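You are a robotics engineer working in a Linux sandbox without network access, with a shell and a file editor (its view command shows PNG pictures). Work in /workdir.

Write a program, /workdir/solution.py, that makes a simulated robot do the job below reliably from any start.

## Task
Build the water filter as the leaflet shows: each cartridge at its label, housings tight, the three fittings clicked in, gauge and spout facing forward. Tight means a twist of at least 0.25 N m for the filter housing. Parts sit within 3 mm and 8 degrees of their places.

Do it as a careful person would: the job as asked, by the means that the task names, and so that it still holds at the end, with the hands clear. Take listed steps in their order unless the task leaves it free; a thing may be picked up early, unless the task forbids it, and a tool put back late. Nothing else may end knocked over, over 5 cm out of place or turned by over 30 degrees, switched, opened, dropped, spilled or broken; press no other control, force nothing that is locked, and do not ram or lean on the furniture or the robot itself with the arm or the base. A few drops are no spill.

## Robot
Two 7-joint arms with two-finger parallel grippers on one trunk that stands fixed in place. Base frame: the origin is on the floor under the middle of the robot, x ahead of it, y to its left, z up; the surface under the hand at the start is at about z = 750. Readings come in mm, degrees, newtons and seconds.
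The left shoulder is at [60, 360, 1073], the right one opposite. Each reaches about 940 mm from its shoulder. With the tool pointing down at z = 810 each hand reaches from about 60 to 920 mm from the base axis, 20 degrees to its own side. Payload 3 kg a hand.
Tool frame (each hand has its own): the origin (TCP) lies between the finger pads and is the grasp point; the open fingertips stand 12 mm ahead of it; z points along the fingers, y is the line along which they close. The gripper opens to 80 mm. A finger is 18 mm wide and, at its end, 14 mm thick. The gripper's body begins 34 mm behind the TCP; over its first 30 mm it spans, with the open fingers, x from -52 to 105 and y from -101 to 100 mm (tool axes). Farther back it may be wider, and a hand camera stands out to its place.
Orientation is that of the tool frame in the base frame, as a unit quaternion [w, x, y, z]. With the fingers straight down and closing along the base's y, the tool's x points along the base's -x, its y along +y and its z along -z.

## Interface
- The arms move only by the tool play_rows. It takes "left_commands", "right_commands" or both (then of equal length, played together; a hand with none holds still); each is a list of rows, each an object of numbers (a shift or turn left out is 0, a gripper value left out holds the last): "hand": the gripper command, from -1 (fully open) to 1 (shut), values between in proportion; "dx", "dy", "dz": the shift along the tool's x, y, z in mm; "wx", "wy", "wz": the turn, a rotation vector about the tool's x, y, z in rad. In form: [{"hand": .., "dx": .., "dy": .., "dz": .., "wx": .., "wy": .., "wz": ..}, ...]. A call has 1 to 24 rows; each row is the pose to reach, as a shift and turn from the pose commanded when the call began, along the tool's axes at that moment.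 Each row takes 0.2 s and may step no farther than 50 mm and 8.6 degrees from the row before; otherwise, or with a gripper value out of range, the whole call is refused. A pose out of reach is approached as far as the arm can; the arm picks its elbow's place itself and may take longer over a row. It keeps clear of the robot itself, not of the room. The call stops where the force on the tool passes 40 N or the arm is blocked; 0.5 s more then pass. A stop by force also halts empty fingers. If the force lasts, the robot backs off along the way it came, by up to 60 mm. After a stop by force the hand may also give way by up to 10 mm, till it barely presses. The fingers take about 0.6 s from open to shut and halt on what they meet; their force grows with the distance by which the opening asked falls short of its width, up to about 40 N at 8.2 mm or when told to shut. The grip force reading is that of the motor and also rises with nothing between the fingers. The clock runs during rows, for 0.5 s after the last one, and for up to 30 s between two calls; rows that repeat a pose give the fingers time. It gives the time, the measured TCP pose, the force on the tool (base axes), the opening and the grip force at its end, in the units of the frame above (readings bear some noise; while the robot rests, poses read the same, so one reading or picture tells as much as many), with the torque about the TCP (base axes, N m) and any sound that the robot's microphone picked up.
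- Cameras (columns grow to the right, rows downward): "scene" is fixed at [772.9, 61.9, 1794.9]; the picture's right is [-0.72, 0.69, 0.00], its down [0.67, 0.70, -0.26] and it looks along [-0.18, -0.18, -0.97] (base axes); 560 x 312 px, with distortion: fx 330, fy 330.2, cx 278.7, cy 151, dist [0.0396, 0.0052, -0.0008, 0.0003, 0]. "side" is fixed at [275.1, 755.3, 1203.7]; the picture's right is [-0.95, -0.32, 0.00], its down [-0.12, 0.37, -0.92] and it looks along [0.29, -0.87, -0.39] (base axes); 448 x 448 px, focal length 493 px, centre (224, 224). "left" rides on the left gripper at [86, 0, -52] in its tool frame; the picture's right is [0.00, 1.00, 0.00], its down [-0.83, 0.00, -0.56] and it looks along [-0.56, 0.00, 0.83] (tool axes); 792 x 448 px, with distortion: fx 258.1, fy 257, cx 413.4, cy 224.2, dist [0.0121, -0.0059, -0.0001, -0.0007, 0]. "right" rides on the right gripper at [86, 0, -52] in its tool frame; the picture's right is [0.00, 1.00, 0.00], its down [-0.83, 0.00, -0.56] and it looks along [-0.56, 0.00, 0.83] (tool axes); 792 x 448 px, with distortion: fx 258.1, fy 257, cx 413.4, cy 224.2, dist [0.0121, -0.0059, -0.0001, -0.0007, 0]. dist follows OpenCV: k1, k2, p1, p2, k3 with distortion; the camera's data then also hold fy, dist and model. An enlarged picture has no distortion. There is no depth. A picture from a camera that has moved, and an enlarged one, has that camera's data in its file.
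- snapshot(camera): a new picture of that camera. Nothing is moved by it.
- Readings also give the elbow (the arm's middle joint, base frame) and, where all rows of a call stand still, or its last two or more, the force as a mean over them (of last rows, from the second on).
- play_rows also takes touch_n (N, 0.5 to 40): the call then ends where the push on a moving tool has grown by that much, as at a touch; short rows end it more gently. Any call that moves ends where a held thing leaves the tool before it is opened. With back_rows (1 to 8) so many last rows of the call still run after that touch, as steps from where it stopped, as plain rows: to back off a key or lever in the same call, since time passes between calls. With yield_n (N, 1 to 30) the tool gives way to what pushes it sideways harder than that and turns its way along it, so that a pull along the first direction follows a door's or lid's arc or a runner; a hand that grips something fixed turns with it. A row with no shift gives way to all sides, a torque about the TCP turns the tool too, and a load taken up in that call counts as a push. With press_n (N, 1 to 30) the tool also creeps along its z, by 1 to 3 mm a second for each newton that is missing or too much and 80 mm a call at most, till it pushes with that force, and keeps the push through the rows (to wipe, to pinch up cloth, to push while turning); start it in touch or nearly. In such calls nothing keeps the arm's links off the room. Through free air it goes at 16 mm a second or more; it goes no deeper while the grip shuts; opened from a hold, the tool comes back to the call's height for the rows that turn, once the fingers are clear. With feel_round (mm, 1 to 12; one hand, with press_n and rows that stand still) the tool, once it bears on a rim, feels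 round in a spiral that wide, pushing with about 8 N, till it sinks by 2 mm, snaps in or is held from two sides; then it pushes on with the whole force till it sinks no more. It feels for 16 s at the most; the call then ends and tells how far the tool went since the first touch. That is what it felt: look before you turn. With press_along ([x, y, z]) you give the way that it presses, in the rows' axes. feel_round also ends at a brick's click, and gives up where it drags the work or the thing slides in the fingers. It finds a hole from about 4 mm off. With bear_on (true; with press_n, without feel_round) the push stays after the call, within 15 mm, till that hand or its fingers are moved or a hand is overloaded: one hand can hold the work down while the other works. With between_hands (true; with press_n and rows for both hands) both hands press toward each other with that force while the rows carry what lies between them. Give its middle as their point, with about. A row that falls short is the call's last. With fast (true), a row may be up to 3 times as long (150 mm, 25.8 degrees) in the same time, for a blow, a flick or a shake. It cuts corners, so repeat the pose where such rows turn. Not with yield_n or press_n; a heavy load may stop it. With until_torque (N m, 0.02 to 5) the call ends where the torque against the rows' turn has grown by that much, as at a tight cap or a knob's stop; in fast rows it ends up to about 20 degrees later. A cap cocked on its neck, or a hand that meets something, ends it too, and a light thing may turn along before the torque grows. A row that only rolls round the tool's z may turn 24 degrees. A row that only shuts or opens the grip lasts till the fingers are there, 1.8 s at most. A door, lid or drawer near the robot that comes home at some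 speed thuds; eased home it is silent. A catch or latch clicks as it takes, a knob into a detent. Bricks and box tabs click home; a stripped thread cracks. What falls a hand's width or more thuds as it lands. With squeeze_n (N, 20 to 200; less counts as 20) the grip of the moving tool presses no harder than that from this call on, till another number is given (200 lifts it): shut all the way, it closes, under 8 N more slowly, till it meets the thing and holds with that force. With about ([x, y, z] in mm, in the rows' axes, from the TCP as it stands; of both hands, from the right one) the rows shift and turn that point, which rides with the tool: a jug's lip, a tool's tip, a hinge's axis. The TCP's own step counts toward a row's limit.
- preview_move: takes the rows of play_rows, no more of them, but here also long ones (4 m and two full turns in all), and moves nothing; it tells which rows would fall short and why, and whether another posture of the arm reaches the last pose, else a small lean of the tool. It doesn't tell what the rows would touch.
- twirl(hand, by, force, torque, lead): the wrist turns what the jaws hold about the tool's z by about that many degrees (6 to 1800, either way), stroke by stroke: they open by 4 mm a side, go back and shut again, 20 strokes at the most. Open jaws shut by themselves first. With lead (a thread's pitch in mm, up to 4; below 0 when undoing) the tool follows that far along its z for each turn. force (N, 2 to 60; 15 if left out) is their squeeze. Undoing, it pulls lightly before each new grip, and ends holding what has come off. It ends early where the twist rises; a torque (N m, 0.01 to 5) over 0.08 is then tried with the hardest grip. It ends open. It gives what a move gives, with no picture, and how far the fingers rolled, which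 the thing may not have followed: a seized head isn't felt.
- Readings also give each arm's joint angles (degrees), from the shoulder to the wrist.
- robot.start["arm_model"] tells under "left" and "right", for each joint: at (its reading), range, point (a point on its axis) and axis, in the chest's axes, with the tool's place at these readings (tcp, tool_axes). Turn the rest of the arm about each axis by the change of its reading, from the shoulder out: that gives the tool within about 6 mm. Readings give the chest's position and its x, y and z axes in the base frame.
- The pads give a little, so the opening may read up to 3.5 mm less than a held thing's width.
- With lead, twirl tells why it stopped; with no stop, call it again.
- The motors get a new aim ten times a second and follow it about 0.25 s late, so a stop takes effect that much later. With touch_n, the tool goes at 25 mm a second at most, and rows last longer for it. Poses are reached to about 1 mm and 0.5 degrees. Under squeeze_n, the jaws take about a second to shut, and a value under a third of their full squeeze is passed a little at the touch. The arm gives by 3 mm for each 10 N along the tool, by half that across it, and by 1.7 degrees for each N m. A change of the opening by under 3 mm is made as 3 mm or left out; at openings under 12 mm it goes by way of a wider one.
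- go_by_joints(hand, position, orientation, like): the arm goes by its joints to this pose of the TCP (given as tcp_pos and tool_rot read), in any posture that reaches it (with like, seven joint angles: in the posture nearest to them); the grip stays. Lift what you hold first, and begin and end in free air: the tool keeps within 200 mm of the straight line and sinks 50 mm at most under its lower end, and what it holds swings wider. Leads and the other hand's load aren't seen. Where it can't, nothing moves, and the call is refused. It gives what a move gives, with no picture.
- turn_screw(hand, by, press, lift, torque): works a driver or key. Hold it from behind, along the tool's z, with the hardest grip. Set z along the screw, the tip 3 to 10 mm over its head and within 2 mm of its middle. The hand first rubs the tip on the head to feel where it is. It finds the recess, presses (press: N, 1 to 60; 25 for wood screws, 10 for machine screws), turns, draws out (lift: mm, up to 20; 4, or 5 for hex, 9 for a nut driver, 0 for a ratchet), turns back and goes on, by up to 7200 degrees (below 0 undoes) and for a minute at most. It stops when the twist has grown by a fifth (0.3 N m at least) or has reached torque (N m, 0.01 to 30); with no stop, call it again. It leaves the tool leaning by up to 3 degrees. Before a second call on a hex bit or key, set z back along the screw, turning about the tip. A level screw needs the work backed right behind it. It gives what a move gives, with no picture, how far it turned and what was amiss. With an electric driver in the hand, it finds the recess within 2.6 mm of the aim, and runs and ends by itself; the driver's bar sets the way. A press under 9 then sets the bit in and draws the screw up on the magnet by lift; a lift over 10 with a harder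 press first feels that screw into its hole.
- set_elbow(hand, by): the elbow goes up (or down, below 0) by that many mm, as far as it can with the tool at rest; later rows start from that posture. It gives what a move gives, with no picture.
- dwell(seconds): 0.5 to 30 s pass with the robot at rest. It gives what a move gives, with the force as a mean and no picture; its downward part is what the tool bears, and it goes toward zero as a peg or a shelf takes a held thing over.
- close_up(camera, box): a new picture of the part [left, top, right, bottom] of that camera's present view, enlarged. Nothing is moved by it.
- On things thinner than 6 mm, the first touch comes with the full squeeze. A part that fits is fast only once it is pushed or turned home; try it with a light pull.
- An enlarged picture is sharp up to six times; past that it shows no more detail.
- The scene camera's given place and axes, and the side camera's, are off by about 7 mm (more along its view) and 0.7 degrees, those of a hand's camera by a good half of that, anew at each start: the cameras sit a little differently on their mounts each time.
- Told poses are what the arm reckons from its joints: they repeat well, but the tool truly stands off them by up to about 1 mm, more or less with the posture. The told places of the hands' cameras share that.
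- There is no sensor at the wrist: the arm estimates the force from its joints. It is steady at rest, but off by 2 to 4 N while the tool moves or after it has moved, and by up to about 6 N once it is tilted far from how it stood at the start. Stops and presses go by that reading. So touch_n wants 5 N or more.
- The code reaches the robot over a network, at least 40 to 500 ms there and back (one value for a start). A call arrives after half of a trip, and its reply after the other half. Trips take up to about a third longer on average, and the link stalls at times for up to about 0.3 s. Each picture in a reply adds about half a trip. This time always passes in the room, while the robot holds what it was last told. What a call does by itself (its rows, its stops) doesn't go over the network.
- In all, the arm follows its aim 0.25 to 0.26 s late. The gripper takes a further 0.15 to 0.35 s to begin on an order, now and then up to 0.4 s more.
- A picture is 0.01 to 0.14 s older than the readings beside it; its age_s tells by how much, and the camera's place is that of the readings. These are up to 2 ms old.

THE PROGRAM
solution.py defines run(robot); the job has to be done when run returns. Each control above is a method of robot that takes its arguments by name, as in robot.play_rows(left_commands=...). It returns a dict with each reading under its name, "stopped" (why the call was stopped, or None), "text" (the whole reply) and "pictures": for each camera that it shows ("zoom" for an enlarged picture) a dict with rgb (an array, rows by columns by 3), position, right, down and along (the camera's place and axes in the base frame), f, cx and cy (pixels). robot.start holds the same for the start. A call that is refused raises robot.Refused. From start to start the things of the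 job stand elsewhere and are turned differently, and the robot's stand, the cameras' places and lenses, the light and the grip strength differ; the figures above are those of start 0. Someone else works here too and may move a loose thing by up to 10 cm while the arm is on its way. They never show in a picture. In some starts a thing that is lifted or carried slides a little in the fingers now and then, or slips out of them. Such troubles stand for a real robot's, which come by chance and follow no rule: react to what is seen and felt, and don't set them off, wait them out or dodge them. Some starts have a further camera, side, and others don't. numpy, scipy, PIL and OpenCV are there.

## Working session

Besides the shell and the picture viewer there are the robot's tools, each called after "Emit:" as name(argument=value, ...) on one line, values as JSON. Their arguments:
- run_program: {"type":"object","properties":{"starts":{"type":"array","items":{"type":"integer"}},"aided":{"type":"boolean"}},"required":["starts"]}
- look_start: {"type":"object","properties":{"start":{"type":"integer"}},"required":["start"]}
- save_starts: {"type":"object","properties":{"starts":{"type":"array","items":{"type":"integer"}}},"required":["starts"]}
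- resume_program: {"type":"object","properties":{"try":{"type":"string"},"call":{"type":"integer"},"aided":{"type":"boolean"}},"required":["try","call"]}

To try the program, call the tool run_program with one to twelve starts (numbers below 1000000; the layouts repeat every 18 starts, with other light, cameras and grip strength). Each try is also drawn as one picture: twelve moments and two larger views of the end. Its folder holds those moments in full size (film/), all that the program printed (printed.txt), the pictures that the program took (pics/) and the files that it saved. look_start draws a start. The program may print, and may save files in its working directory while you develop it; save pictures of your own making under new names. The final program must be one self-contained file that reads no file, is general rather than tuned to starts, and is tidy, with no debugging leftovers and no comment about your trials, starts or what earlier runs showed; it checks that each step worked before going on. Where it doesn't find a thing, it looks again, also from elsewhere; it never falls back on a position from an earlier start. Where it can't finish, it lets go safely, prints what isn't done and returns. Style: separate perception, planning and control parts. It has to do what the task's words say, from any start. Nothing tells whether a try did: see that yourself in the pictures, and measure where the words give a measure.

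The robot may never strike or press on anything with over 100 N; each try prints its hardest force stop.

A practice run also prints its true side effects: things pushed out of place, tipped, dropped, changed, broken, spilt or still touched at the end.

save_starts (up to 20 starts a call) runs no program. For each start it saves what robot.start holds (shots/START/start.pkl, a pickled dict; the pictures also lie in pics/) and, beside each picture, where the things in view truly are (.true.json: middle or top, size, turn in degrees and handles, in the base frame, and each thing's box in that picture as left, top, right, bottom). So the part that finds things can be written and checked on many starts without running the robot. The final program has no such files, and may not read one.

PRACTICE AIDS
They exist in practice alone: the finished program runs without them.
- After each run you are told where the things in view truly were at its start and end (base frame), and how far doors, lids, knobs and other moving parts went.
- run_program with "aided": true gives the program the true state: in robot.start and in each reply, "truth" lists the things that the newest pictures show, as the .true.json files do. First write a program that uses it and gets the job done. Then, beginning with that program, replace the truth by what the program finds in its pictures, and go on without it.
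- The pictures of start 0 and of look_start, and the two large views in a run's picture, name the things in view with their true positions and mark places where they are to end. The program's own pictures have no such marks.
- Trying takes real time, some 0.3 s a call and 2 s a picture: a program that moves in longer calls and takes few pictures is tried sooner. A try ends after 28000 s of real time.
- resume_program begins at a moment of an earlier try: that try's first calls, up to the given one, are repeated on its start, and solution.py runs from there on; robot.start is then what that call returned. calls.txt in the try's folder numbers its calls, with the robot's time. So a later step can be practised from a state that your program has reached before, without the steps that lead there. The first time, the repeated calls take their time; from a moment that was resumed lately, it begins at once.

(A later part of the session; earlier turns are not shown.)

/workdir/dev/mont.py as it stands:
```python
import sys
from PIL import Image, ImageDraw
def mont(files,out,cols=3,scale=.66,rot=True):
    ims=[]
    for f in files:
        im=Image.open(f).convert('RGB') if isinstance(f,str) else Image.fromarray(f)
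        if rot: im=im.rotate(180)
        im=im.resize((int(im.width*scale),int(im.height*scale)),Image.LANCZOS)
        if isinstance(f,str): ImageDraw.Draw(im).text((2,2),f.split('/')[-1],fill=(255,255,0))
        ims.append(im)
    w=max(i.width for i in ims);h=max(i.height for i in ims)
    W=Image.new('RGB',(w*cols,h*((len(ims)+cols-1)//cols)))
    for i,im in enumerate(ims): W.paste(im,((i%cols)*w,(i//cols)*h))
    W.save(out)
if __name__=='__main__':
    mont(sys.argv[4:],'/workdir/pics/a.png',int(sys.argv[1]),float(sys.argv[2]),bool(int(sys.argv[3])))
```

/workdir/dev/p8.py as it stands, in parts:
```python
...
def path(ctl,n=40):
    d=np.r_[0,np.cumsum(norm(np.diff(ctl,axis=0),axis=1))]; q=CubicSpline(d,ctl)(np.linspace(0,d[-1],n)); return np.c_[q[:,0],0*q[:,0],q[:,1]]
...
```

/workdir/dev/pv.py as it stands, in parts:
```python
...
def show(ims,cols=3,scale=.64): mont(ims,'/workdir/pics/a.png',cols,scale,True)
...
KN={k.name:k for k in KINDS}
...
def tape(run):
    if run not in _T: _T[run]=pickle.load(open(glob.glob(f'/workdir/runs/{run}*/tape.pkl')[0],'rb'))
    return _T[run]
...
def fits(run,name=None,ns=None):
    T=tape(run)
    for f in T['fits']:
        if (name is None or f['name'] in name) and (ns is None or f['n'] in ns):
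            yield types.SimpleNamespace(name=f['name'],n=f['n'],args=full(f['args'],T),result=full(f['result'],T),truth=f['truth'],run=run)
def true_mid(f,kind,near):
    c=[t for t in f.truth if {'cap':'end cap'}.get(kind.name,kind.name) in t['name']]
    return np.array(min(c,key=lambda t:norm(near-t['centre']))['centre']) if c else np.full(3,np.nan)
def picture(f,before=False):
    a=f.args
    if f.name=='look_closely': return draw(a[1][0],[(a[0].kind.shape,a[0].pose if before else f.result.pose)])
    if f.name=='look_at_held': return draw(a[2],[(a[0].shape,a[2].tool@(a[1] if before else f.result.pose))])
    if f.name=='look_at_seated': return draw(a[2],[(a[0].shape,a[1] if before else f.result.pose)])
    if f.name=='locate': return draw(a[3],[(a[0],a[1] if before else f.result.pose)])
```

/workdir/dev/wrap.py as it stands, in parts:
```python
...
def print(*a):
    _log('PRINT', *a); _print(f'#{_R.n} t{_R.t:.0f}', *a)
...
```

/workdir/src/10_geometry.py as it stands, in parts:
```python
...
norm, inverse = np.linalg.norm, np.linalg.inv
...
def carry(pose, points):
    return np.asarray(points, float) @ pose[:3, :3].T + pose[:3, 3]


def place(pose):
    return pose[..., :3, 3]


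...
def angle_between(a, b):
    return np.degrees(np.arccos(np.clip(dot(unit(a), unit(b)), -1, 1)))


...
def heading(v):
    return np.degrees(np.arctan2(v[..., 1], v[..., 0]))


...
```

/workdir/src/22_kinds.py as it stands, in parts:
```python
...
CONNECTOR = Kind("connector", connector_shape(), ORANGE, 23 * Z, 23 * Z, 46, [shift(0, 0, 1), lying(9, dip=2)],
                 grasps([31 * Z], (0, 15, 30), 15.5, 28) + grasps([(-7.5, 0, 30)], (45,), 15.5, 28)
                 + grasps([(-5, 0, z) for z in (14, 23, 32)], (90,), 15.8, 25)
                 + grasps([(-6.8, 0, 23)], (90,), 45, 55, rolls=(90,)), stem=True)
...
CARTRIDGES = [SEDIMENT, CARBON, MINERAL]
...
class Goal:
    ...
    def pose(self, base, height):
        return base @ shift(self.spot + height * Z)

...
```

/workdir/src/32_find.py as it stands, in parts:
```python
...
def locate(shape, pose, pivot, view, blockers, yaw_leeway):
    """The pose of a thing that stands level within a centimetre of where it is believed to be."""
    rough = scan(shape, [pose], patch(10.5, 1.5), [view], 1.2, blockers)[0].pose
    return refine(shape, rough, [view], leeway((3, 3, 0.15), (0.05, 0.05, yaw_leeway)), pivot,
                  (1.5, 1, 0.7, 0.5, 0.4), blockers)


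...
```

```bash
cd /workdir/runs; cat > /workdir/dev/lg.sh <<'E'
#!/bin/bash
# lg.sh RUN CALL before after [width]
f=$(ls -d /workdir/runs/$1*)/log.txt; n=$(grep -n "#$2 " $f | head -1 | cut -d: -f1)
sed -n "$((n-$3)),$((n+$4))p" $f | sed 's/^ *//; s/ T\[[^]]*\]//; s/{.touch_n.: 8}/touch/; s/stopped in row//; s/(left hand): the force//; s/(right hand): the force//; s/{.camera.*//' | grep -v '^park\|^sight_base\|^locate(' | cut -c1-${5:-200}
E
chmod +x /workdir/dev/lg.sh; /workdir/dev/lg.sh 022_start47 555 52 0 190
```

```text
= [657.0 14.3 781.9 z[0.001, 0.003, 1.0] yaw-0.0] s0.66
= [623.0 154.5 783.5 z[0.001, 0.003, 1.0] yaw-30.0]
#523 t971 l 3r dx21.60 dy-0.56 dz-21.98 wx0.01 wy-0.26 wz-0.02  -> [612.0, 161.0, 931.6] F[1.6, -0.4, -1.8] w14.8 
#524 t976 l 23r dx94.77 dy2.49 dz54.36 touch -> [612.6, 160.7, 821.7] F[0.2, -0.3, -2.1] w14.8 
#525 t977 l 7r dx13.78 dy0.27 dz7.91 touch -> [612.5, 160.8, 820.3] F[-0.4, -0.6, -0.9] w14.8 STOP  3  
#526 t978 l 6r dx12.53 dy0.04 dz7.20 touch -> [611.2, 161.8, 820.0] F[-1.0, 1.8, 0.2] w14.8 STOP  3  
#527 t980 l 6r dx11.46 dy-0.20 dz8.47 touch -> [611.3, 161.8, 819.8] F[-1.9, 2.4, 1.1] w14.8 STOP  2  
feel_round()
#528 t997 l 4r  {'press_n': 10, 'feel_round': 4, 'press_along': [0.8666617958646892, 0.02615620661941992, 0.49820998027325203]} -> [605.4, 167.0, 812.8] F[2.6, -1.5, 5.6] w14.8 
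#529 t998 l 5r dx6.54 dy0.89 dz2.99 wx0.01 wy0.01 wz0.01 touch -> [605.2, 167.1, 813.0] F[3.6, -2.0, 0.3] w14.8 STOP  3  
push_down()
#530 t999 l 2r dx1.71 dy0.08 dz1.04  -> [604.6, 167.3, 812.4] F[3.0, -1.8, 4.3] w14.8 
#531 t1000 l 2r dx1.71 dy0.08 dz1.04  -> [604.7, 167.3, 812.0] F[2.8, -1.8, 9.5] w14.8 
#532 t1001 l 2r dx1.71 dy0.08 dz1.04  -> [604.3, 167.5, 811.9] F[2.4, -1.7, 13.0] w14.8 
#533 t1002 l 2r dx1.71 dy0.08 dz1.04  -> [604.3, 167.5, 811.7] F[1.6, -1.5, 18.7] w14.8 
#534 t1003 l 2r dx1.71 dy0.08 dz1.04  -> [604.4, 167.6, 811.2] F[0.8, -1.2, 24.4] w14.8 
#535 t1004 l 2r dx1.71 dy0.08 dz1.04  -> [604.3, 167.6, 810.9] F[0.8, -1.6, 28.2] w14.8 
#536 t1005 l 2r dx1.71 dy0.08 dz1.04  -> [604.4, 167.7, 810.5] F[0.2, -1.5, 34.1] w14.8 
#537 t1006 l 1r dx-9.83 dy-0.45 dz-5.96  -> [604.2, 167.9, 810.9] F[4.0, -2.6, 3.5] w14.8 
#538 t1008 l 6r dx-6.17 dy0.05 dz-3.65 touch -> [603.6, 168.5, 817.4] F[-0.2, -0.1, -1.9] w14.8 
sight_target(left, [623.0 154.5 783.5 z[0.001, 0.003, 1.0] yaw-30.0], Goal(connector y140 open 0))
#539 t1011 l 12r dx-86.08 dy-2.54 dz-11.11 wx-0.04 wy-0.04 wz-0.01  -> [633.5, 149.4, 896.0] F[0.7, 0.1, -1.0] w14.8 
#540 close_up pic89 
look_at_held(connector, [16.2 0.6 24.6 z[-0.867, -0.02, -0.498] yaw-180.0])
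= [12.0 1.0 22.0 z[-0.952, -0.028, -0.305] yaw179.5] s0.31
#541 close_up pic90 
= [657.3 14.1 781.9 z[0.002, 0.005, 1.0] yaw-0.1] s0.68
= [623.5 154.4 783.3 z[0.002, 0.005, 1.0] yaw-30.1]
#542 t1013 l 2r dx14.11 dy-1.26 dz-24.17 wx0.01 wy-0.21 wz-0.01  -> [608.9, 162.9, 896.2] F[-0.2, -0.3, -2.3] w14.8 
#543 t1016 l 23r dx92.40 dy3.17 dz29.62 touch -> [609.7, 162.2, 838.6] F[0.8, -1.1, -0.6] w14.8 STOP  14 
#544 t1018 l 12r dx39.35 dy1.09 dz12.04 wy0.00 touch -> [609.5, 162.8, 838.6] F[1.4, -1.7, -1.3] w14.8 STOP  3  
feel_round()
#545 t1024 l 4r  {'press_n': 10, 'feel_round': 4, 'press_along': [0.9536104792140588, 0.03478739094567909, 0.2990265730070245]} -> [616.0, 157.5, 821.7] F[-0.1, 0.1, -0.8] w14.8 STOP  4 (lef
#546 t1025 l 8r dx21.65 dy0.61 dz10.94 touch -> [616.2, 157.3, 820.9] F[0.7, -0.7, 1.0] w14.8 STOP  3  
sight_target(left, [623.5 154.4 783.3 z[0.002, 0.005, 1.0] yaw-30.1], Goal(connector y140 open 0))
#547 t1027 l 10r dx-82.49 dy1.33 dz-23.80 wx0.01 wy-0.16 wz-0.01  -> [632.0, 152.5, 905.3] F[0.1, -0.2, -1.4] w14.8 
#548 close_up pic91 
look_at_held(connector, [12.0 1.0 22.0 z[-0.952, -0.028, -0.305] yaw179.5])
= [2.9 0.4 29.9 z[-0.955, -0.004, -0.296] yaw179.5] s0.31
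#549 close_up pic92 
= [656.9 14.1 781.9 z[0.002, 0.005, 1.0] yaw-0.3] s0.62
= [623.5 154.4 783.2 z[0.002, 0.005, 1.0] yaw-30.3]
#550 t1029 l 3r dx11.02 dy-2.60 dz-33.45 wx-0.01 wy-0.00 wz0.02  -> [599.0, 167.4, 904.0] F[0.8, 0.1, -2.0] w14.8 
#551 t1030 l 1r dx-0.47 dy0.21 dz0.23  -> [600.5, 168.3, 905.2] F[0.2, -1.0, -2.6] w14.8 
#552 t1034 l 23r dx102.85 dy0.82 dz31.90 touch -> [601.0, 168.0, 838.6] F[1.0, -1.3, 0.6] w14.8 STOP  16 
#553 t1035 l 13r dx45.69 dy-0.39 dz13.84 touch -> [600.8, 167.0, 837.8] F[2.2, -1.4, 0.9] w14.8 STOP  3  
feel_round()
#554 t1041 l 4r  {'press_n': 10, 'feel_round': 4, 'press_along': [0.9523561926550462, 0.007919303101327102, 0.3048851701050308]} -> [604.4, 166.4, 829.0] F[1.0, -0.5, -1.7] w14.8 STOP  4 (le
#555 t1042 l 11r dx35.19 dy0.01 dz14.68 touch -> [604.4, 166.6, 828.4] F[1.9, -2.2, -1.4] w14.8 STOP  3  
```

```bash
cd /workdir/runs; for s in 37 41 43 44 45 47 48; do echo == $s; grep -h "carry_out(Move(\(gauge\|conn\|spout\)" 022_start$s/log.txt | sed 's/carry_out(Move(//; s/ yaw[-0-9.]*//g; s/pick\[[^z]*/pick /; s/drop\[[^z]*/drop /' | cut -c1-170 | head -4; done; /workdir/dev/lg.sh 022_start47 522 28 0 170
```

```text
== 37
gauge[453.3, 189.0, 764.8] z[-1.0, 0.1, 0.01] s0.64 left cost18.7 slant90 w37.5 pick z[-0.008, -0.012, -1.0]] drop z[-0.0, 0.01, -1.0]] stop))
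gauge[540.3, 189.1, 763.3] z[0.0, -1.0, -0.01] s1.00 left cost13.0 slant45 w37.5 pick z[-0.003, 0.714, -0.7]] drop z[-0.354, -0.612, -0.707]] stop))
gauge[468.3, 87.1, 787.0] z[0.0, 0.0, 1.0] s1.00 right cost4.2 slant15 w16 pick z[0.223, -0.131, -0.966]] drop z[0.002, -0.259, -0.966]] GOAL))
connector[441.7, 107.1, 764.7] z[-0.96, -0.27, -0.02] s0.73 left cost14.6 slant90 w45 pick z[-0.029, 0.172, -0.985]] drop z[-0.174, 0.034, -0.984]] stop))
== 41
gauge[557.5, 255.5, 764.3] z[-0.98, 0.2, -0.01] s0.63 left cost17.9 slant90 w37.5 pick z[0.006, -0.004, -1.0]] drop z[0.0, -0.01, -1.0]] stop))
gauge[665.1, 264.5, 763.3] z[0.0, 1.0, -0.01] s1.00 left cost17.1 slant90 w37.5 pick z[-0.0, -0.01, -1.0]] drop z[-0.009, -0.005, -1.0]] stop))
gauge[660.0, 263.2, 763.8] z[-0.06, 0.99, -0.08] s0.71 left cost25.4 slant45 w37.5 pick z[0.042, -0.762, -0.646]] drop z[-0.612, -0.354, -0.707]] stop))
gauge[567.9, 138.6, 787.0] z[0.0, 0.0, 1.0] s1.00 left cost4.0 slant15 w16 pick z[0.13, -0.224, -0.966]] drop z[0.001, -0.258, -0.966]] GOAL))
== 43
gauge[429.0, 290.4, 764.0] z[0.26, -0.96, 0.03] s0.54 left cost20.1 slant90 w37.5 pick z[0.014, -0.022, -1.0]] drop z[-0.009, 0.005, -1.0]] stop))
gauge[614.4, 314.5, 763.3] z[0.87, -0.5, -0.01] s1.00 left cost13.1 slant45 w37.5 pick z[-0.618, 0.358, -0.7]] drop z[-0.354, -0.612, -0.707]] stop))
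gauge[467.7, 189.3, 787.0] z[0.0, 0.0, 1.0] s1.00 left cost4.3 slant15 w16 pick z[0.224, -0.129, -0.966]] drop z[-0.002, -0.256, -0.967]] GOAL))
gauge[466.0, 192.4, 790.8] z[-0.15, 0.08, 0.99] s1.00 left cost5.2 slant15 w16 pick z[0.361, -0.206, -0.91]] drop z[-0.002, -0.256, -0.967]] GOAL))
== 44
gauge[591.4, 310.7, 764.0] z[-0.42, -0.91, 0.05] s0.53 left cost18.5 slant90 w37.5 pick z[-0.016, -0.044, -0.999]] drop z[-0.0, 0.01, -1.0]] stop))
gauge[689.6, 365.6, 763.3] z[-0.01, -1.0, -0.01] s1.00 left cost12.9 slant45 w37.5 pick z[0.004, 0.714, -0.7]] drop z[-0.612, -0.354, -0.707]] stop))
gauge[563.4, 319.8, 787.0] z[0.0, 0.0, 1.0] s1.00 left cost4.0 slant15 w16 pick z[0.13, -0.224, -0.966]] drop z[0.002, -0.261, -0.965]] GOAL))
gauge[563.1, 322.7, 790.0] z[-0.07, 0.12, 0.99] s1.00 left cost4.2 slant15 w16 pick z[0.192, -0.343, -0.92]] drop z[0.002, -0.261, -0.965]] GOAL))
== 45
gauge[479.5, 266.8, 764.6] z[0.47, -0.88, 0.03] s0.56 left cost27.6 slant90 w37.5 pick z[0.03, -0.017, -0.999]] drop z[-0.009, 0.005, -1.0]] stop))
gauge[639.6, 315.1, 763.3] z[0.86, -0.5, -0.01] s1.00 left cost13.1 slant45 w37.5 pick z[-0.617, 0.36, -0.7]] drop z[-0.612, -0.354, -0.707]] stop))
gauge[511.9, 269.8, 787.0] z[0.0, 0.0, 1.0] s1.00 left cost4.2 slant15 w16 pick z[0.129, -0.224, -0.966]] drop z[0.0, -0.257, -0.966]] GOAL))
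gauge[511.2, 275.9, 792.9] z[-0.12, 0.16, 0.98] s1.00 left cost4.6 slant15 w16 pick z[0.244, -0.376, -0.894]] drop z[0.0, -0.257, -0.966]] GOAL))
== 47
gauge[463.6, 270.3, 789.1] z[0.03, -0.02, 1.0] s0.69 left cost3.9 slant15 w16 pick z[-0.036, -0.238, -0.971]] drop z[-0.002, -0.259, -0.966]] GOAL))
connector[539.9, 170.7, 764.2] z[-1.0, -0.02, -0.03] s0.72 left cost14.2 slant90 w15.8 pick z[0.025, 0.0, -1.0]] drop z[-0.0, -0.035, -0.999]] stop))
connector[615.1, 315.6, 763.2] z[0.01, 1.0, -0.03] s1.00 left cost9.5 slant45 w15.5 pick z[-0.004, -0.731, -0.682]] drop z[0.611, -0.356, -0.707]] GOAL))
connector[614.6, 321.0, 762.5] z[-0.02, 1.0, -0.07] s0.71 left cost14.3 slant90 w15.8 pick z[0.002, -0.073, -0.997]] drop z[-0.0, -0.035, -0.999]] stop))
== 48
gauge[564.9, 321.1, 789.1] z[0.02, -0.04, 1.0] s0.77 left cost3.7 slant15 w16 pick z[-0.025, -0.22, -0.975]] drop z[-0.003, -0.258, -0.966]] GOAL))
gauge[565.6, 323.1, 790.2] z[-0.01, 0.11, 0.99] s0.77 left cost4.1 slant15 w16 pick z[0.012, -0.364, -0.931]] drop z[-0.003, -0.258, -0.966]] GOAL))
connector[662.7, 221.7, 765.2] z[0.85, 0.53, -0.06] s0.73 left cost22.3 slant90 w45 pick z[-0.051, -0.032, -0.998]] drop z[-0.0, -0.035, -0.999]] stop))
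connector[640.3, 265.5, 763.2] z[-0.0, 1.0, -0.03] s1.00 left cost9.2 slant45 w15.5 pick z[0.002, -0.731, -0.682]] drop z[0.237, -0.665, -0.708]] GOAL))
= True
in_reach(left)
#509 t936 preview_move 'every row is in reach' 
= True
= Move(connector[615.1, 315.6, 763.2] z[0.01, 1.0, -0.03] yaw-90 s1.00 left cost9.5 slant45 w15.5 pick[615.1 322.8 770.4 z[-0.004, -0.731, -0.682] yaw-90.3] drop[616.8 15
carry_out(Move(connector[615.1, 315.6, 763.2] z[0.01, 1.0, -0.03] yaw-90 s1.00 left cost9.5 slant45 w15.5 pick[615.1 322.8 770.4 z[-0.004, -0.731, -0.682] yaw-90.3] drop[
aim(left, Move(connector[615.1, 315.6, 763.2] z[0.01, 1.0, -0.03] yaw-90 s1.00 left cost9.5 slant45 w15.5 pick[615.1 322.8 770.4 z[-0.004, -0.731, -0.682] yaw-90.3] drop[
#510 t945 l 23r dx17.20 dy0.05 dz-67.03 wx0.45 wy-0.32 wz-1.83  -> [615.9, 334.7, 869.4] F[1.3, -0.2, -1.3] w25.0 
#511 t948 l 13r dx-3.77 dy10.54 dz-6.39 wx0.20 wy0.27 wz-1.23  -> [616.2, 347.3, 870.5] F[1.7, 0.4, -2.3] w25.0 
#512 t950 l 1r hand0.30  -> [616.3, 347.3, 870.5] F[1.6, 0.9, -2.3] w28.0 
#513 close_up pic86 
look_closely(connector[615.1, 315.6, 763.2] z[0.01, 1.0, -0.03] yaw-90 s1.00)
= connector[614.7, 315.9, 763.2] z[-0.0, 1.0, -0.04] yaw-90 s0.80 | true [616.0, 315.0, 763.0] err [-1.27  0.87  0.19]
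= [614.7 323.1 770.4 z[0.002, -0.732, -0.682] yaw-89.8]
pick_up(left, Move(connector[614.7, 315.9, 763.2] z[-0.0, 1.0, -0.04] yaw-90 s1.00 left cost9.5 slant45 w15.5 pick[615.1 322.8 770.4 z[-0.004, -0.731, -0.682] yaw-90.3] d
#514 t951 l 1r dx0.10 dy0.69 dz-0.85 wx0.01 wz-0.01  -> [615.2, 348.3, 870.6] F[1.1, 1.1, -2.3] w28.0 
#515 t956 l 23r dx-55.91 dy-0.06 dz82.47 touch -> [614.8, 325.8, 773.8] F[0.9, 0.4, -2.0] w28.0 
#516 t958 l 4r dx-0.06 dy-0.22 dz4.77 touch -> [615.9, 322.7, 770.6] F[2.1, 0.6, -2.1] w28.0 
#517 t959 l 1r hand1.00  -> [615.7, 322.7, 770.6] F[1.2, 0.9, -1.9] w14.8 
#518 t961 l 4r dx11.69 dy-0.05 dz-11.07 touch -> [615.8, 322.1, 786.5] F[2.1, -0.1, -2.4] w14.8 
set_down(left, [623.3 154.5 783.7 z[0.001, 0.001, 1.0] yaw-30.2], Goal(connector y140 open 0))
sight_target(left, [623.3 154.5 783.7 z[0.001, 0.001, 1.0] yaw-30.2], Goal(connector y140 open 0))
#519 t966 l 23r dx178.84 dy-13.54 dz-19.34 wx0.17 wy-0.45 wz1.42  -> [630.9, 215.0, 930.3] F[0.1, 0.0, -2.0] w14.8 
#520 t968 l 10r dx16.70 dy-55.23 dz39.32 wx-0.18 wy-0.24 wz0.92  -> [639.4, 145.6, 930.9] F[-0.2, 0.5, -1.9] w14.8 
#521 close_up pic87 
look_at_held(connector, [16.0 0.0 26.8 z[-0.708, -0.006, -0.706] yaw179.9])
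= [16.2 0.6 24.6 z[-0.867, -0.02, -0.498] yaw-180.0] s0.50
#522 close_up pic88 
```

```bash
cd /workdir/dev; python - <<'E'
from pv import *
ims=[]
for s in (37,41,43,44,45,47,48):
    fs=[f for f in fits(f'022_start{s}',['look_at_held']) if f.args[0] is CONNECTOR]
    for f in fs[:2]:
        tool=f.args[2].tool
        tm=true_mid(f,CONNECTOR,place(tool)); t=[t for t in f.truth if 'connector' in t['name']]
        print(s,f.n,'prior',carry(f.args[1],CONNECTOR.middle),'fit',carry(f.result.pose,CONNECTOR.middle),'true',carry(inverse(tool),tm),'tilt fit',angle_between((tool@f.result.pose)[:3,2],Z).round(),'true',t and t[0]['tilt'],'s',f.result.score.round(2),'prior ang',heading(f.args[1][[2,0],2]).round(),'fit ang',heading(f.result.pose[[2,0],2]).round())
    if len(ims)<6: ims.append(picture(fs[0]))
show(ims,3,.5)
E
```

```text
37 490 prior [-0.17  0.    7.06] fit [-3.52 -0.49  8.77] true [0.48 2.1  7.18] tilt fit 92.0 true 92 s 0.78 prior ang -163.0 fit ang -116.0
37 508 prior [-0.39 -0.02 10.38] fit [-3.8  -0.09 12.77] true [0.94 1.74 9.05] tilt fit 16.0 true 1 s 0.48 prior ang -135.0 fit ang -119.0
41 609 prior [-0.37  0.03 10.27] fit [-0.8  -0.03  9.96] true [ 1.13 -0.   10.22] tilt fit 1.0 true 3 s 0.55 prior ang -135.0 fit ang -135.0
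41 618 prior [-0.8  -0.03  9.96] fit [-1.28  0.09  9.78] true [ 0.81 -0.22  9.87] tilt fit 1.0 true 4 s 0.53 prior ang -135.0 fit ang -136.0
43 552 prior [9.1  0.01 4.51] fit [9.17 0.03 4.1 ] true [8.92 1.19 4.4 ] tilt fit 92.0 true 92 s 0.74 prior ang 90.0 fit ang 90.0
43 569 prior [-0.37 -0.    7.23] fit [-2.24  0.16  7.35] true [-0.61 -0.73  6.28] tilt fit 92.0 true 91 s 0.74 prior ang -13.0 fit ang -108.0
44 520 prior [-9.5  -0.12  5.1 ] fit [-9.46 -0.16  4.52] true [-9.71 -1.    4.78] tilt fit 94.0 true 92 s 0.73 prior ang -90.0 fit ang -88.0
44 536 prior [-0.3   0.02 10.72] fit [-1.8  -0.15 10.91] true [-0.5  -0.22 11.54] tilt fit 2.0 true 0 s 0.66 prior ang -135.0 fit ang -133.0
45 513 prior [-0.17 -0.    7.11] fit [-4.03  0.4   8.73] true [-1.4  -0.89  7.24] tilt fit 91.0 true 90 s 0.79 prior ang 5.0 fit ang -107.0
45 533 prior [ 0.04  0.09 10.37] fit [-0.09  0.14 10.17] true [ 0.6   0.47 11.67] tilt fit 1.0 true 1 s 0.67 prior ang -135.0 fit ang -134.0
47 503 prior [ 0.28 -0.05  5.8 ] fit [0.53 0.21 4.69] true [-0.36  1.27  6.17] tilt fit 92.0 true 92 s 0.73 prior ang 90.0 fit ang 90.0
47 521 prior [-0.32 -0.13 10.56] fit [-3.71  0.1  13.14] true [-0.52  0.22 11.57] tilt fit 15.0 true 0 s 0.5 prior ang -135.0 fit ang -120.0
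48 541 prior [-0.77 -0.    6.12] fit [-1.46  0.21  6.36] true [ 1.27 -1.46  6.03] tilt fit 92.0 true 91 s 0.75 prior ang 81.0 fit ang -104.0
48 558 prior [-0.39 -0.05 10.34] fit [-1.57 -0.31 10.11] true [ 0.03 -2.11 10.49] tilt fit 2.0 true 1 s 0.66 prior ang -135.0 fit ang -134.0
```

View /workdir/pics/a.png

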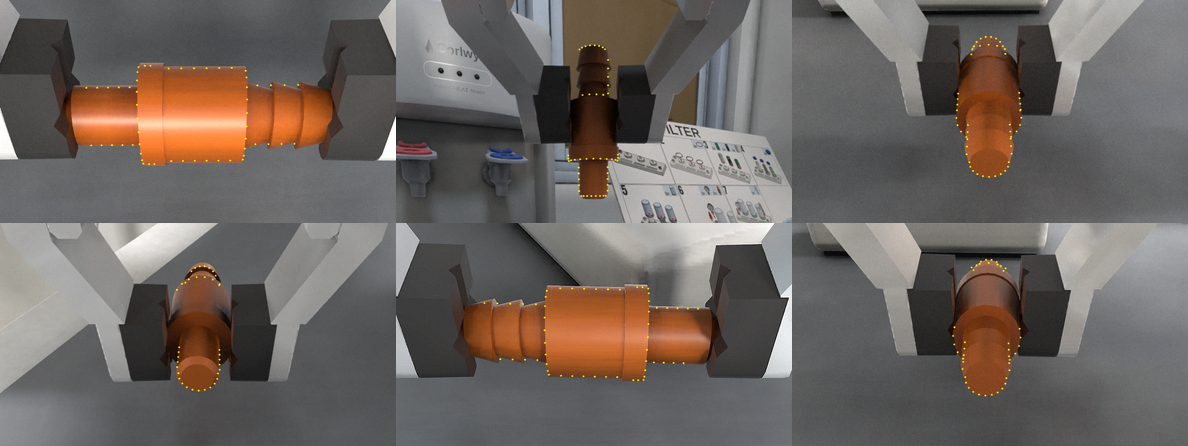

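```bash
cd /workdir/dev; ./lg.sh 022_start44 537 0 14 150; echo; ./lg.sh 022_start45 534 0 12 150;echo; ./lg.sh 022_start48 559 0 16 150; echo;  ./lg.sh 022_start41 610 0 10 150
```

```text
#537 close_up pic93 
= [756.9 64.8 781.7 z[-0.002, 0.004, 1.0] yaw0.1] s0.66
= [722.6 205.0 783.0 z[-0.002, 0.004, 1.0] yaw-19.9]
#538 t986 l 2r dx17.83 dy0.05 dz-18.55 wy-0.04 wz-0.00  -> [715.1, 207.9, 929.6] F[1.1, 0.8, -0.2] w14.9 
#539 t991 l 23r dx80.63 dy0.40 dz73.70 touch -> [715.5, 208.1, 823.6] F[1.1, 0.5, 1.7] w14.9 STOP  23 
#540 t992 l 7r dx11.84 dy-0.35 dz10.32 touch -> [715.0, 208.3, 823.4] F[0.3, 0.0, 2.7] w14.9 STOP  2  
feel_round()
#541 t1002 l 4r  {'press_n': 10, 'feel_round': 4, 'press_along': [0.7399496104717366, 0.0063677314906534915, 0.6726321624471941]} -> [712.4, 206.9, 81
#542 t1004 l 5r dx6.83 dy-0.22 dz5.86 touch -> [712.4, 206.9, 816.9] F[2.7, 1.6, 1.9] w14.9 STOP  3  
sight_target(left, [722.6 205.0 783.0 z[-0.002, 0.004, 1.0] yaw-19.9], Goal(connector y140 open 0))
#543 t1007 l 12r dx-102.52 dy4.13 dz-51.82 wx0.03 wy0.03 wz-0.01  -> [738.9, 199.1, 927.8] F[0.4, 0.6, 0.9] w14.9 
#544 close_up pic94 
look_at_held(connector, [15.1 -0.1 26.5 z[-0.736, -0.001, -0.677] yaw-179.6])
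= [14.8 0.4 26.6 z[-0.723, -0.014, -0.69] yaw-179.3] s0.66

#534 close_up pic100 
= [707.2 16.0 781.7 z[-0.0, 0.0, 1.0] yaw0.2] s0.68
= [672.7 156.0 783.7 z[-0.0, 0.0, 1.0] yaw-69.8]
#535 t1016 l 2r dx17.36 dy-0.16 dz-17.82 wy-0.02 wz-0.01  -> [670.5, 160.5, 888.9] F[-1.0, -0.2, 2.3] w14.5 
#536 t1017 l 1r dx0.43 dy0.40 dz-0.16  -> [670.9, 162.6, 889.0] F[-1.4, -1.6, 2.0] w14.5 
#537 t1021 l 20r dx57.06 dy-0.09 dz55.02 touch -> [670.8, 162.2, 820.3] F[-2.6, -0.3, -1.3] w14.5 STOP  16 
#538 t1022 l 6r dx7.57 dy0.13 dz7.85 touch -> [670.9, 162.1, 819.4] F[-2.3, -0.3, 2.4] w14.5 STOP  4  
feel_round()
#539 t1028 l 4r  {'press_n': 10, 'feel_round': 4, 'press_along': [0.721646313144277, -0.0019715966237156546, 0.6922591361130781]} -> [669.0, 163.9, 81
#540 t1029 l 5r dx6.41 dy-0.16 dz6.02 touch -> [669.1, 164.0, 818.3] F[-1.6, -1.2, 2.3] w14.5 STOP  3  
sight_target(left, [672.7 156.0 783.7 z[-0.0, 0.0, 1.0] yaw-69.8], Goal(connector y140 open 0))
#541 t1032 l 12r dx-72.83 dy2.47 dz-30.34 wx0.01 wy0.01 wz-0.02  -> [679.2, 138.2, 892.1] F[-1.5, -0.8, 3.0] w14.5 

#559 close_up pic104 
= [758.9 65.8 781.7 z[0.004, 0.001, 1.0] yaw-0.1] s0.67
= [725.0 206.0 783.7 z[0.004, 0.001, 1.0] yaw-70.1]
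#560 t1164 l 2r dx18.24 dy0.13 dz-18.19 wx-0.01 wy-0.03  -> [721.1, 212.4, 886.9] F[0.2, 0.5, 1.3] w14.8 
#561 t1168 l 20r dx57.26 dy0.48 dz54.34 touch -> [721.4, 212.6, 818.5] F[0.5, -0.4, -3.5] w14.8 STOP  17 
#562 t1169 l 6r dx7.82 dy0.15 dz6.74 touch -> [721.4, 212.7, 818.4] F[-0.7, -0.4, -1.6] w14.8 STOP  4  
feel_round()
#563 t1187 l 4r  {'press_n': 10, 'feel_round': 4, 'press_along': [0.724049980111098, 0.000731591771791329, 0.6897471211064224]} -> [721.6, 213.9, 817.
#564 t1188 l 5r dx7.13 dy0.48 dz6.24 wx0.00 touch -> [721.8, 214.3, 815.8] F[-0.6, -1.5, -0.7] w14.8 STOP  4  
push_down()
#565 t1190 l 2r dx1.46 dy0.05 dz1.37  -> [721.7, 214.1, 815.9] F[1.4, -2.2, 2.7] w14.8 
#566 t1191 l 2r dx1.46 dy0.05 dz1.37  -> [721.7, 214.2, 815.9] F[-0.3, -1.7, 6.9] w14.8 
#567 t1192 l 2r dx1.46 dy0.05 dz1.37  -> [721.7, 214.3, 815.9] F[-1.8, -1.5, 10.9] w14.8 
#568 t1193 l 2r dx1.46 dy0.05 dz1.37  -> [721.7, 214.3, 815.7] F[-2.9, -1.4, 15.0] w14.8 
#569 t1194 l 2r dx1.46 dy0.05 dz1.37  -> [721.7, 214.3, 815.3] F[-4.1, -1.2, 18.3] w14.8 
#570 t1195 l 2r dx1.46 dy0.05 dz1.37  -> [721.8, 214.2, 814.8] F[-5.3, -0.9, 22.0] w14.8 

#610 close_up pic105 
= [758.0 -35.2 781.8 z[0.0, 0.002, 1.0] yaw0.1] s0.63
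= [723.7 104.9 783.5 z[0.0, 0.002, 1.0] yaw-29.9]
#611 t1208 l 2r dx16.70 dy-0.46 dz-17.78 wz0.01  -> [716.2, 108.6, 931.6] F[3.0, -1.3, -0.5] w14.8 
#612 t1214 l 23r dx77.09 dy-0.84 dz77.66 touch -> [716.3, 108.4, 823.9] F[-0.3, 0.5, -1.0] w14.8 STOP  23 
#613 t1216 l 6r dx10.35 dy-0.31 dz10.75 touch -> [716.4, 108.4, 820.5] F[0.6, 1.4, -5.0] w14.8 STOP  3  
#614 t1217 l 6r dx8.02 dy-0.30 dz8.28 touch -> [716.6, 108.5, 819.3] F[0.4, 1.3, -0.9] w14.8 STOP  4  
feel_round()
#615 t1226 l 4r  {'press_n': 10, 'feel_round': 4, 'press_along': [0.7035128197445041, -0.0024650665707807162, 0.7106782928315306]} -> [715.2, 108.2, 8
#616 t1227 l 5r dx6.25 dy-0.19 dz6.09 touch -> [715.2, 108.2, 817.8] F[0.9, 0.6, -0.6] w14.8 STOP  4  
```

```bash
cd /workdir/dev; cat > h1.py <<'E'
from pv import *
import collections
R=collections.defaultdict(list)
for d in sorted(glob.glob(f'/workdir/runs/{sys.argv[1]}_*')):
    run=os.path.basename(d); prev=None
    for f in tape(run)['fits']:
        if f['name']!='look_at_held': 
            if f['name']=='look_closely': prev=None
            continue
        kind=KN[f['args'][0][1]]; hold=f['args'][1]; tool=f['args'][2][2]; res=f['result']
        if prev: continue
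        prev=1
        c=[t for t in f['truth'] if {'cap':'end cap'}.get(kind.name,kind.name) in t['name']]
        if not c: continue
        t=min(c,key=lambda t:norm(place(tool)-t['centre']))
        tm=carry(inverse(tool),t['centre']); pe=carry(hold,kind.middle)-tm; fe=carry(res[1],kind.middle)-tm
        pt=angle_between((tool@hold)[:3,2],Z); ft=angle_between((tool@res[1])[:3,2],Z)
        R[kind.name if kind not in CARTRIDGES else 'cart'].append((run[-2:],f['n'],pe,fe,pt-t['tilt'],ft-t['tilt'],res[2],angle_between(hold[:3,2],-Z)))
for k,v in R.items():
    pe=np.array([x[2] for x in v]);fe=np.array([x[3] for x in v])
    print(k,len(v),'prior med',np.median(pe,0),'mad',np.median(abs(pe-np.median(pe,0)),0),'fit med',np.median(fe,0),'mad',np.median(abs(fe-np.median(fe,0)),0),'score',np.percentile([x[6] for x in v],[0,10,50]))
    for x in v:
        if norm(x[2]-np.median(pe,0))>3 or norm(x[3]-np.median(pe,0))>3.5 or abs(x[4])>4 or abs(x[5])>4 or x[6]<.35: print('   ',x[0],x[1],f'sl{x[7]:.0f} prior',x[2].round(1),f'{x[4]:.0f}','fit',x[3].round(1),f'{x[5]:.0f} s{x[6]:.2f}')
E
python h1.py 022
```

```text
ring 36 prior med [ 0.29 -0.09  1.04] mad [0.81 1.14 0.76] fit med [-0.88 -0.1   0.1 ] mad [0.78 0.9  0.32] score [-0.    0.86  0.9 ]
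    37 47 sl0 prior [-0.  -3.8  2.1] -1 fit [-2.1 -3.5  0.2] 0 s0.92
    38 48 sl0 prior [-0.2  1.4  2.8] -5 fit [-0.8  1.5  0.4] -1 s0.91
    38 97 sl0 prior [ 1.1 -2.7  1.7] -6 fit [-0.8 -2.6  0.4] -3 s0.81
    40 47 sl0 prior [-0.7  0.3  2.3] -5 fit [-2.9  0.3  0.4] -1 s0.80
    40 72 sl10 prior [-4.   1.   0.3] -5 fit [-1.2  0.9 -0.5] -0 s0.87
    42 46 sl0 prior [-20.   84.5 -57.1] -43 fit [-20.   84.5 -57.1] -43 s-0.00
    42 81 sl0 prior [-0.8  1.9  0.4] -1 fit [-3.   1.4  0.4] -0 s0.88
cart 34 prior med [ 0.67  0.4  -0.12] mad [0.54 0.65 0.42] fit med [ 0.3   0.42 -0.19] mad [0.71 0.52 0.3 ] score [0.48 0.54 0.75]
    37 118 sl15 prior [-2.1 -1.9  0.9] 0 fit [-2.3 -2.2  0.2] 1 s0.84
    41 137 sl15 prior [ -3.9   0.7 -10.3] 0 fit [-1.5  0.5  0.3] 0 s0.88
cap 33 prior med [0.58 0.21 0.39] mad [0.28 0.68 0.24] fit med [ 1.65  0.23 -1.87] mad [1.29 0.72 0.84] score [0.67 0.8  0.88]
    36 221 sl0 prior [0.8 0.9 0.7] -1 fit [ 3.4  1.1 -2.4] 2 s0.86
    37 197 sl0 prior [-1.7 -2.2  0.1] 0 fit [ 0.2 -2.4 -2.7] 2 s0.90
    37 217 sl0 prior [-1.2 -1.9  0.3] -2 fit [ 0.1 -1.9 -2.7] 2 s0.85
    39 173 sl0 prior [ 0.8 -0.   0.4] 0 fit [ 3.1 -0.1 -2.8] 3 s0.91
    41 177 sl0 prior [-1.2 -0.6 -2.7] 0 fit [-0.4 -1.  -0.1] 1 s0.89
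    41 220 sl0 prior [-0.2  0.5  0.5] -1 fit [ 2.3  0.2 -3.2] 2 s0.86
    43 195 sl0 prior [ 0.7 -1.2  0.5] -1 fit [ 2.7 -1.2 -2.2] 1 s0.91
    43 217 sl0 prior [ 0.8 -0.9  0. ] 0 fit [ 2.7 -1.  -2.5] 3 s0.90
    44 217 sl0 prior [ 0.6 -0.   0.2] -1 fit [ 2.9 -0.1 -2.8] 2 s0.90
    45 194 sl0 prior [1.1 0.3 0.1] -1 fit [ 3.4  0.3 -2.5] 1 s0.88
    45 214 sl0 prior [0.8 0.7 0.3] -1 fit [ 3.1  0.6 -2.4] 1 s0.91
    47 176 sl0 prior [1.  0.2 0.5] -1 fit [ 4.   0.2 -2.8] 2 s0.82
    47 221 sl0 prior [0.6 0.2 0.4] 0 fit [ 3.5  0.2 -2.7] 3 s0.83
housing 62 prior med [-0.85 -0.38  0.29] mad [0.55 0.48 0.43] fit med [-0.82 -0.5  -0.23] mad [0.89 0.4  0.44] score [0.21 0.28 0.45]
    36 334 sl90 prior [-1.1 -1.1  3.4] 3 fit [-2.1 -0.6 -3. ] 3 s0.50
    37 286 sl0 prior [-0.1 -0.  -6.3] 0 fit [ 0.6  0.3 -0.9] 1 s0.35
    38 325 sl90 prior [1.1 0.5 0.7] -0 fit [-8.   0.1 -1.6] 1 s0.36
    38 417 sl90 prior [ 0.3 -1.2  0.6] -1 fit [ 0.2 -0.6 -0.7] -1 s0.28
    38 472 sl90 prior [ 0.2  0.1 -0.4] -0 fit [ 0.1 -0.  -1.2] -1 s0.28
    38 501 sl90 prior [ 0.6 -0.5  0.3] -1 fit [ 0.4 -0.8 -0.9] -2 s0.28
    39 353 sl0 prior [-0.2  0.1  0.5] 0 fit [ 2.4  0.3 -0.7] 0 s0.29
    39 382 sl0 prior [-0.4  0.1  0.7] 0 fit [0.1 0.1 0.2] 1 s0.21
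    39 412 sl0 prior [-0.8  0.2  0.1] -1 fit [-0.3  0.1 -0.4] 1 s0.22
    39 441 sl0 prior [-0.3 -0.3  0.5] 0 fit [ 0.2 -0.4 -0. ] 2 s0.24
    40 466 sl90 prior [-1.6 -1.8 -0.4] -0 fit [-5.6 -1.6  4.9] -1 s0.27
    40 500 sl90 prior [-0.9 -1.5 -0.4] -0 fit [-3.8 -1.4 -2. ] 1 s0.28
    40 533 sl90 prior [-1.3 -1.  -0.5] 0 fit [-5.2 -0.7  5.7] -1 s0.28
    41 392 sl90 prior [-6.2 -1.2  6.4] -1 fit [-2.1 -1.   2.9] -10 s0.31
    43 405 sl0 prior [-1.6 -1.   0.2] -1 fit [-1.6 -0.8  0.2] -0 s0.31
    45 349 sl0 prior [-0.9 -0.3 -0.1] 0 fit [-0.8 -0.3 -0.5] 1 s0.28
    45 378 sl0 prior [-1.6  0.1 -0.1] -1 fit [-1.7  0.1 -0.4] -1 s0.31
gauge 17 prior med [ 0.04 -0.1  -0.35] mad [0.75 0.74 0.81] fit med [-1.29 -0.29 -0.06] mad [0.8  0.7  0.83] score [0.66 0.72 0.8 ]
    37 422 sl90 prior [ 0.5 -1.4 -0.4] -1 fit [ 4.4 -1.5 -3.6] -3 s0.86
    37 442 sl45 prior [-2.1  1.   1.9] 0 fit [-4.1  1.1  2. ] 3 s0.71
    41 497 sl90 prior [-0.2  0.  -0.4] -1 fit [ 4.2 -0.2 -4. ] -4 s0.81
    41 543 sl45 prior [0.  0.2 0.1] -1 fit [-1.7  0.4 -0.7] 4 s0.82
    41 583 sl15 prior [  0.4   0.5 -10.6] -12 fit [-1.7  0.2  0.9] -4 s0.75
    43 492 sl45 prior [-0.7 -1.1  0.2] 0 fit [-2.4 -1.2  0.5] 4 s0.76
    43 526 sl15 prior [  6.4  -1.9 -14.3] -22 fit [ 0.6 -1.8  0.3] -6 s0.81
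    44 471 sl45 prior [-0.1 -1.3  1.3] 0 fit [-3. -1.  2.] 4 s0.73
    44 496 sl15 prior [  2.9  -0.8 -13. ] -12 fit [-1.3 -1.   1.8] -4 s0.77
    45 454 sl45 prior [-1.8 -2.2 -0.1] 0 fit [-2.1 -1.8  1.4] 8 s0.80
    45 489 sl15 prior [  7.1  -0.8 -16.9] -22 fit [ 2.2 -0.7 -2.3] -6 s0.81
    47 477 sl15 prior [-1.3 -1.1 -1.2] -6 fit [-1.3 -0.8 -0.1] -5 s0.78
    48 517 sl15 prior [ 1.3  0.4 -7.3] -8 fit [-0.7  0.5  0.8] -2 s0.79
connector 32 prior med [-0.23 -0.37 -0.14] mad [0.44 0.63 0.42] fit med [-1.21 -0.27 -0.27] mad [1.07 0.8  0.82] score [0.48 0.51 0.66]
    37 490 sl90 prior [-0.6 -2.1 -0.1] 0 fit [-4.  -2.6  1.6] 0 s0.78
    37 508 sl45 prior [-1.3 -1.8  1.3] -1 fit [-4.7 -1.8  3.7] 15 s0.48
    47 521 sl45 prior [ 0.2 -0.4 -1. ] 0 fit [-3.2 -0.1  1.6] 15 s0.50
    47 664 sl45 prior [-0.4 -0.3 -0.6] 0 fit [-2.7  0.1 -1.5] 5 s0.66
    47 720 sl45 prior [ 0.1  0.7 -1.5] 0 fit [-3.2  0.7  1. ] 15 s0.49
spout 1 prior med [ -1.11   0.09 -11.23] mad [0. 0. 0.] fit med [-18.83   1.54  -8.84] mad [0. 0. 0.] score [0.73 0.73 0.73]
    48 586 sl0 prior [ -1.1   0.1 -11.2] -2 fit [-18.8   1.5  -8.8] 9 s0.73
```

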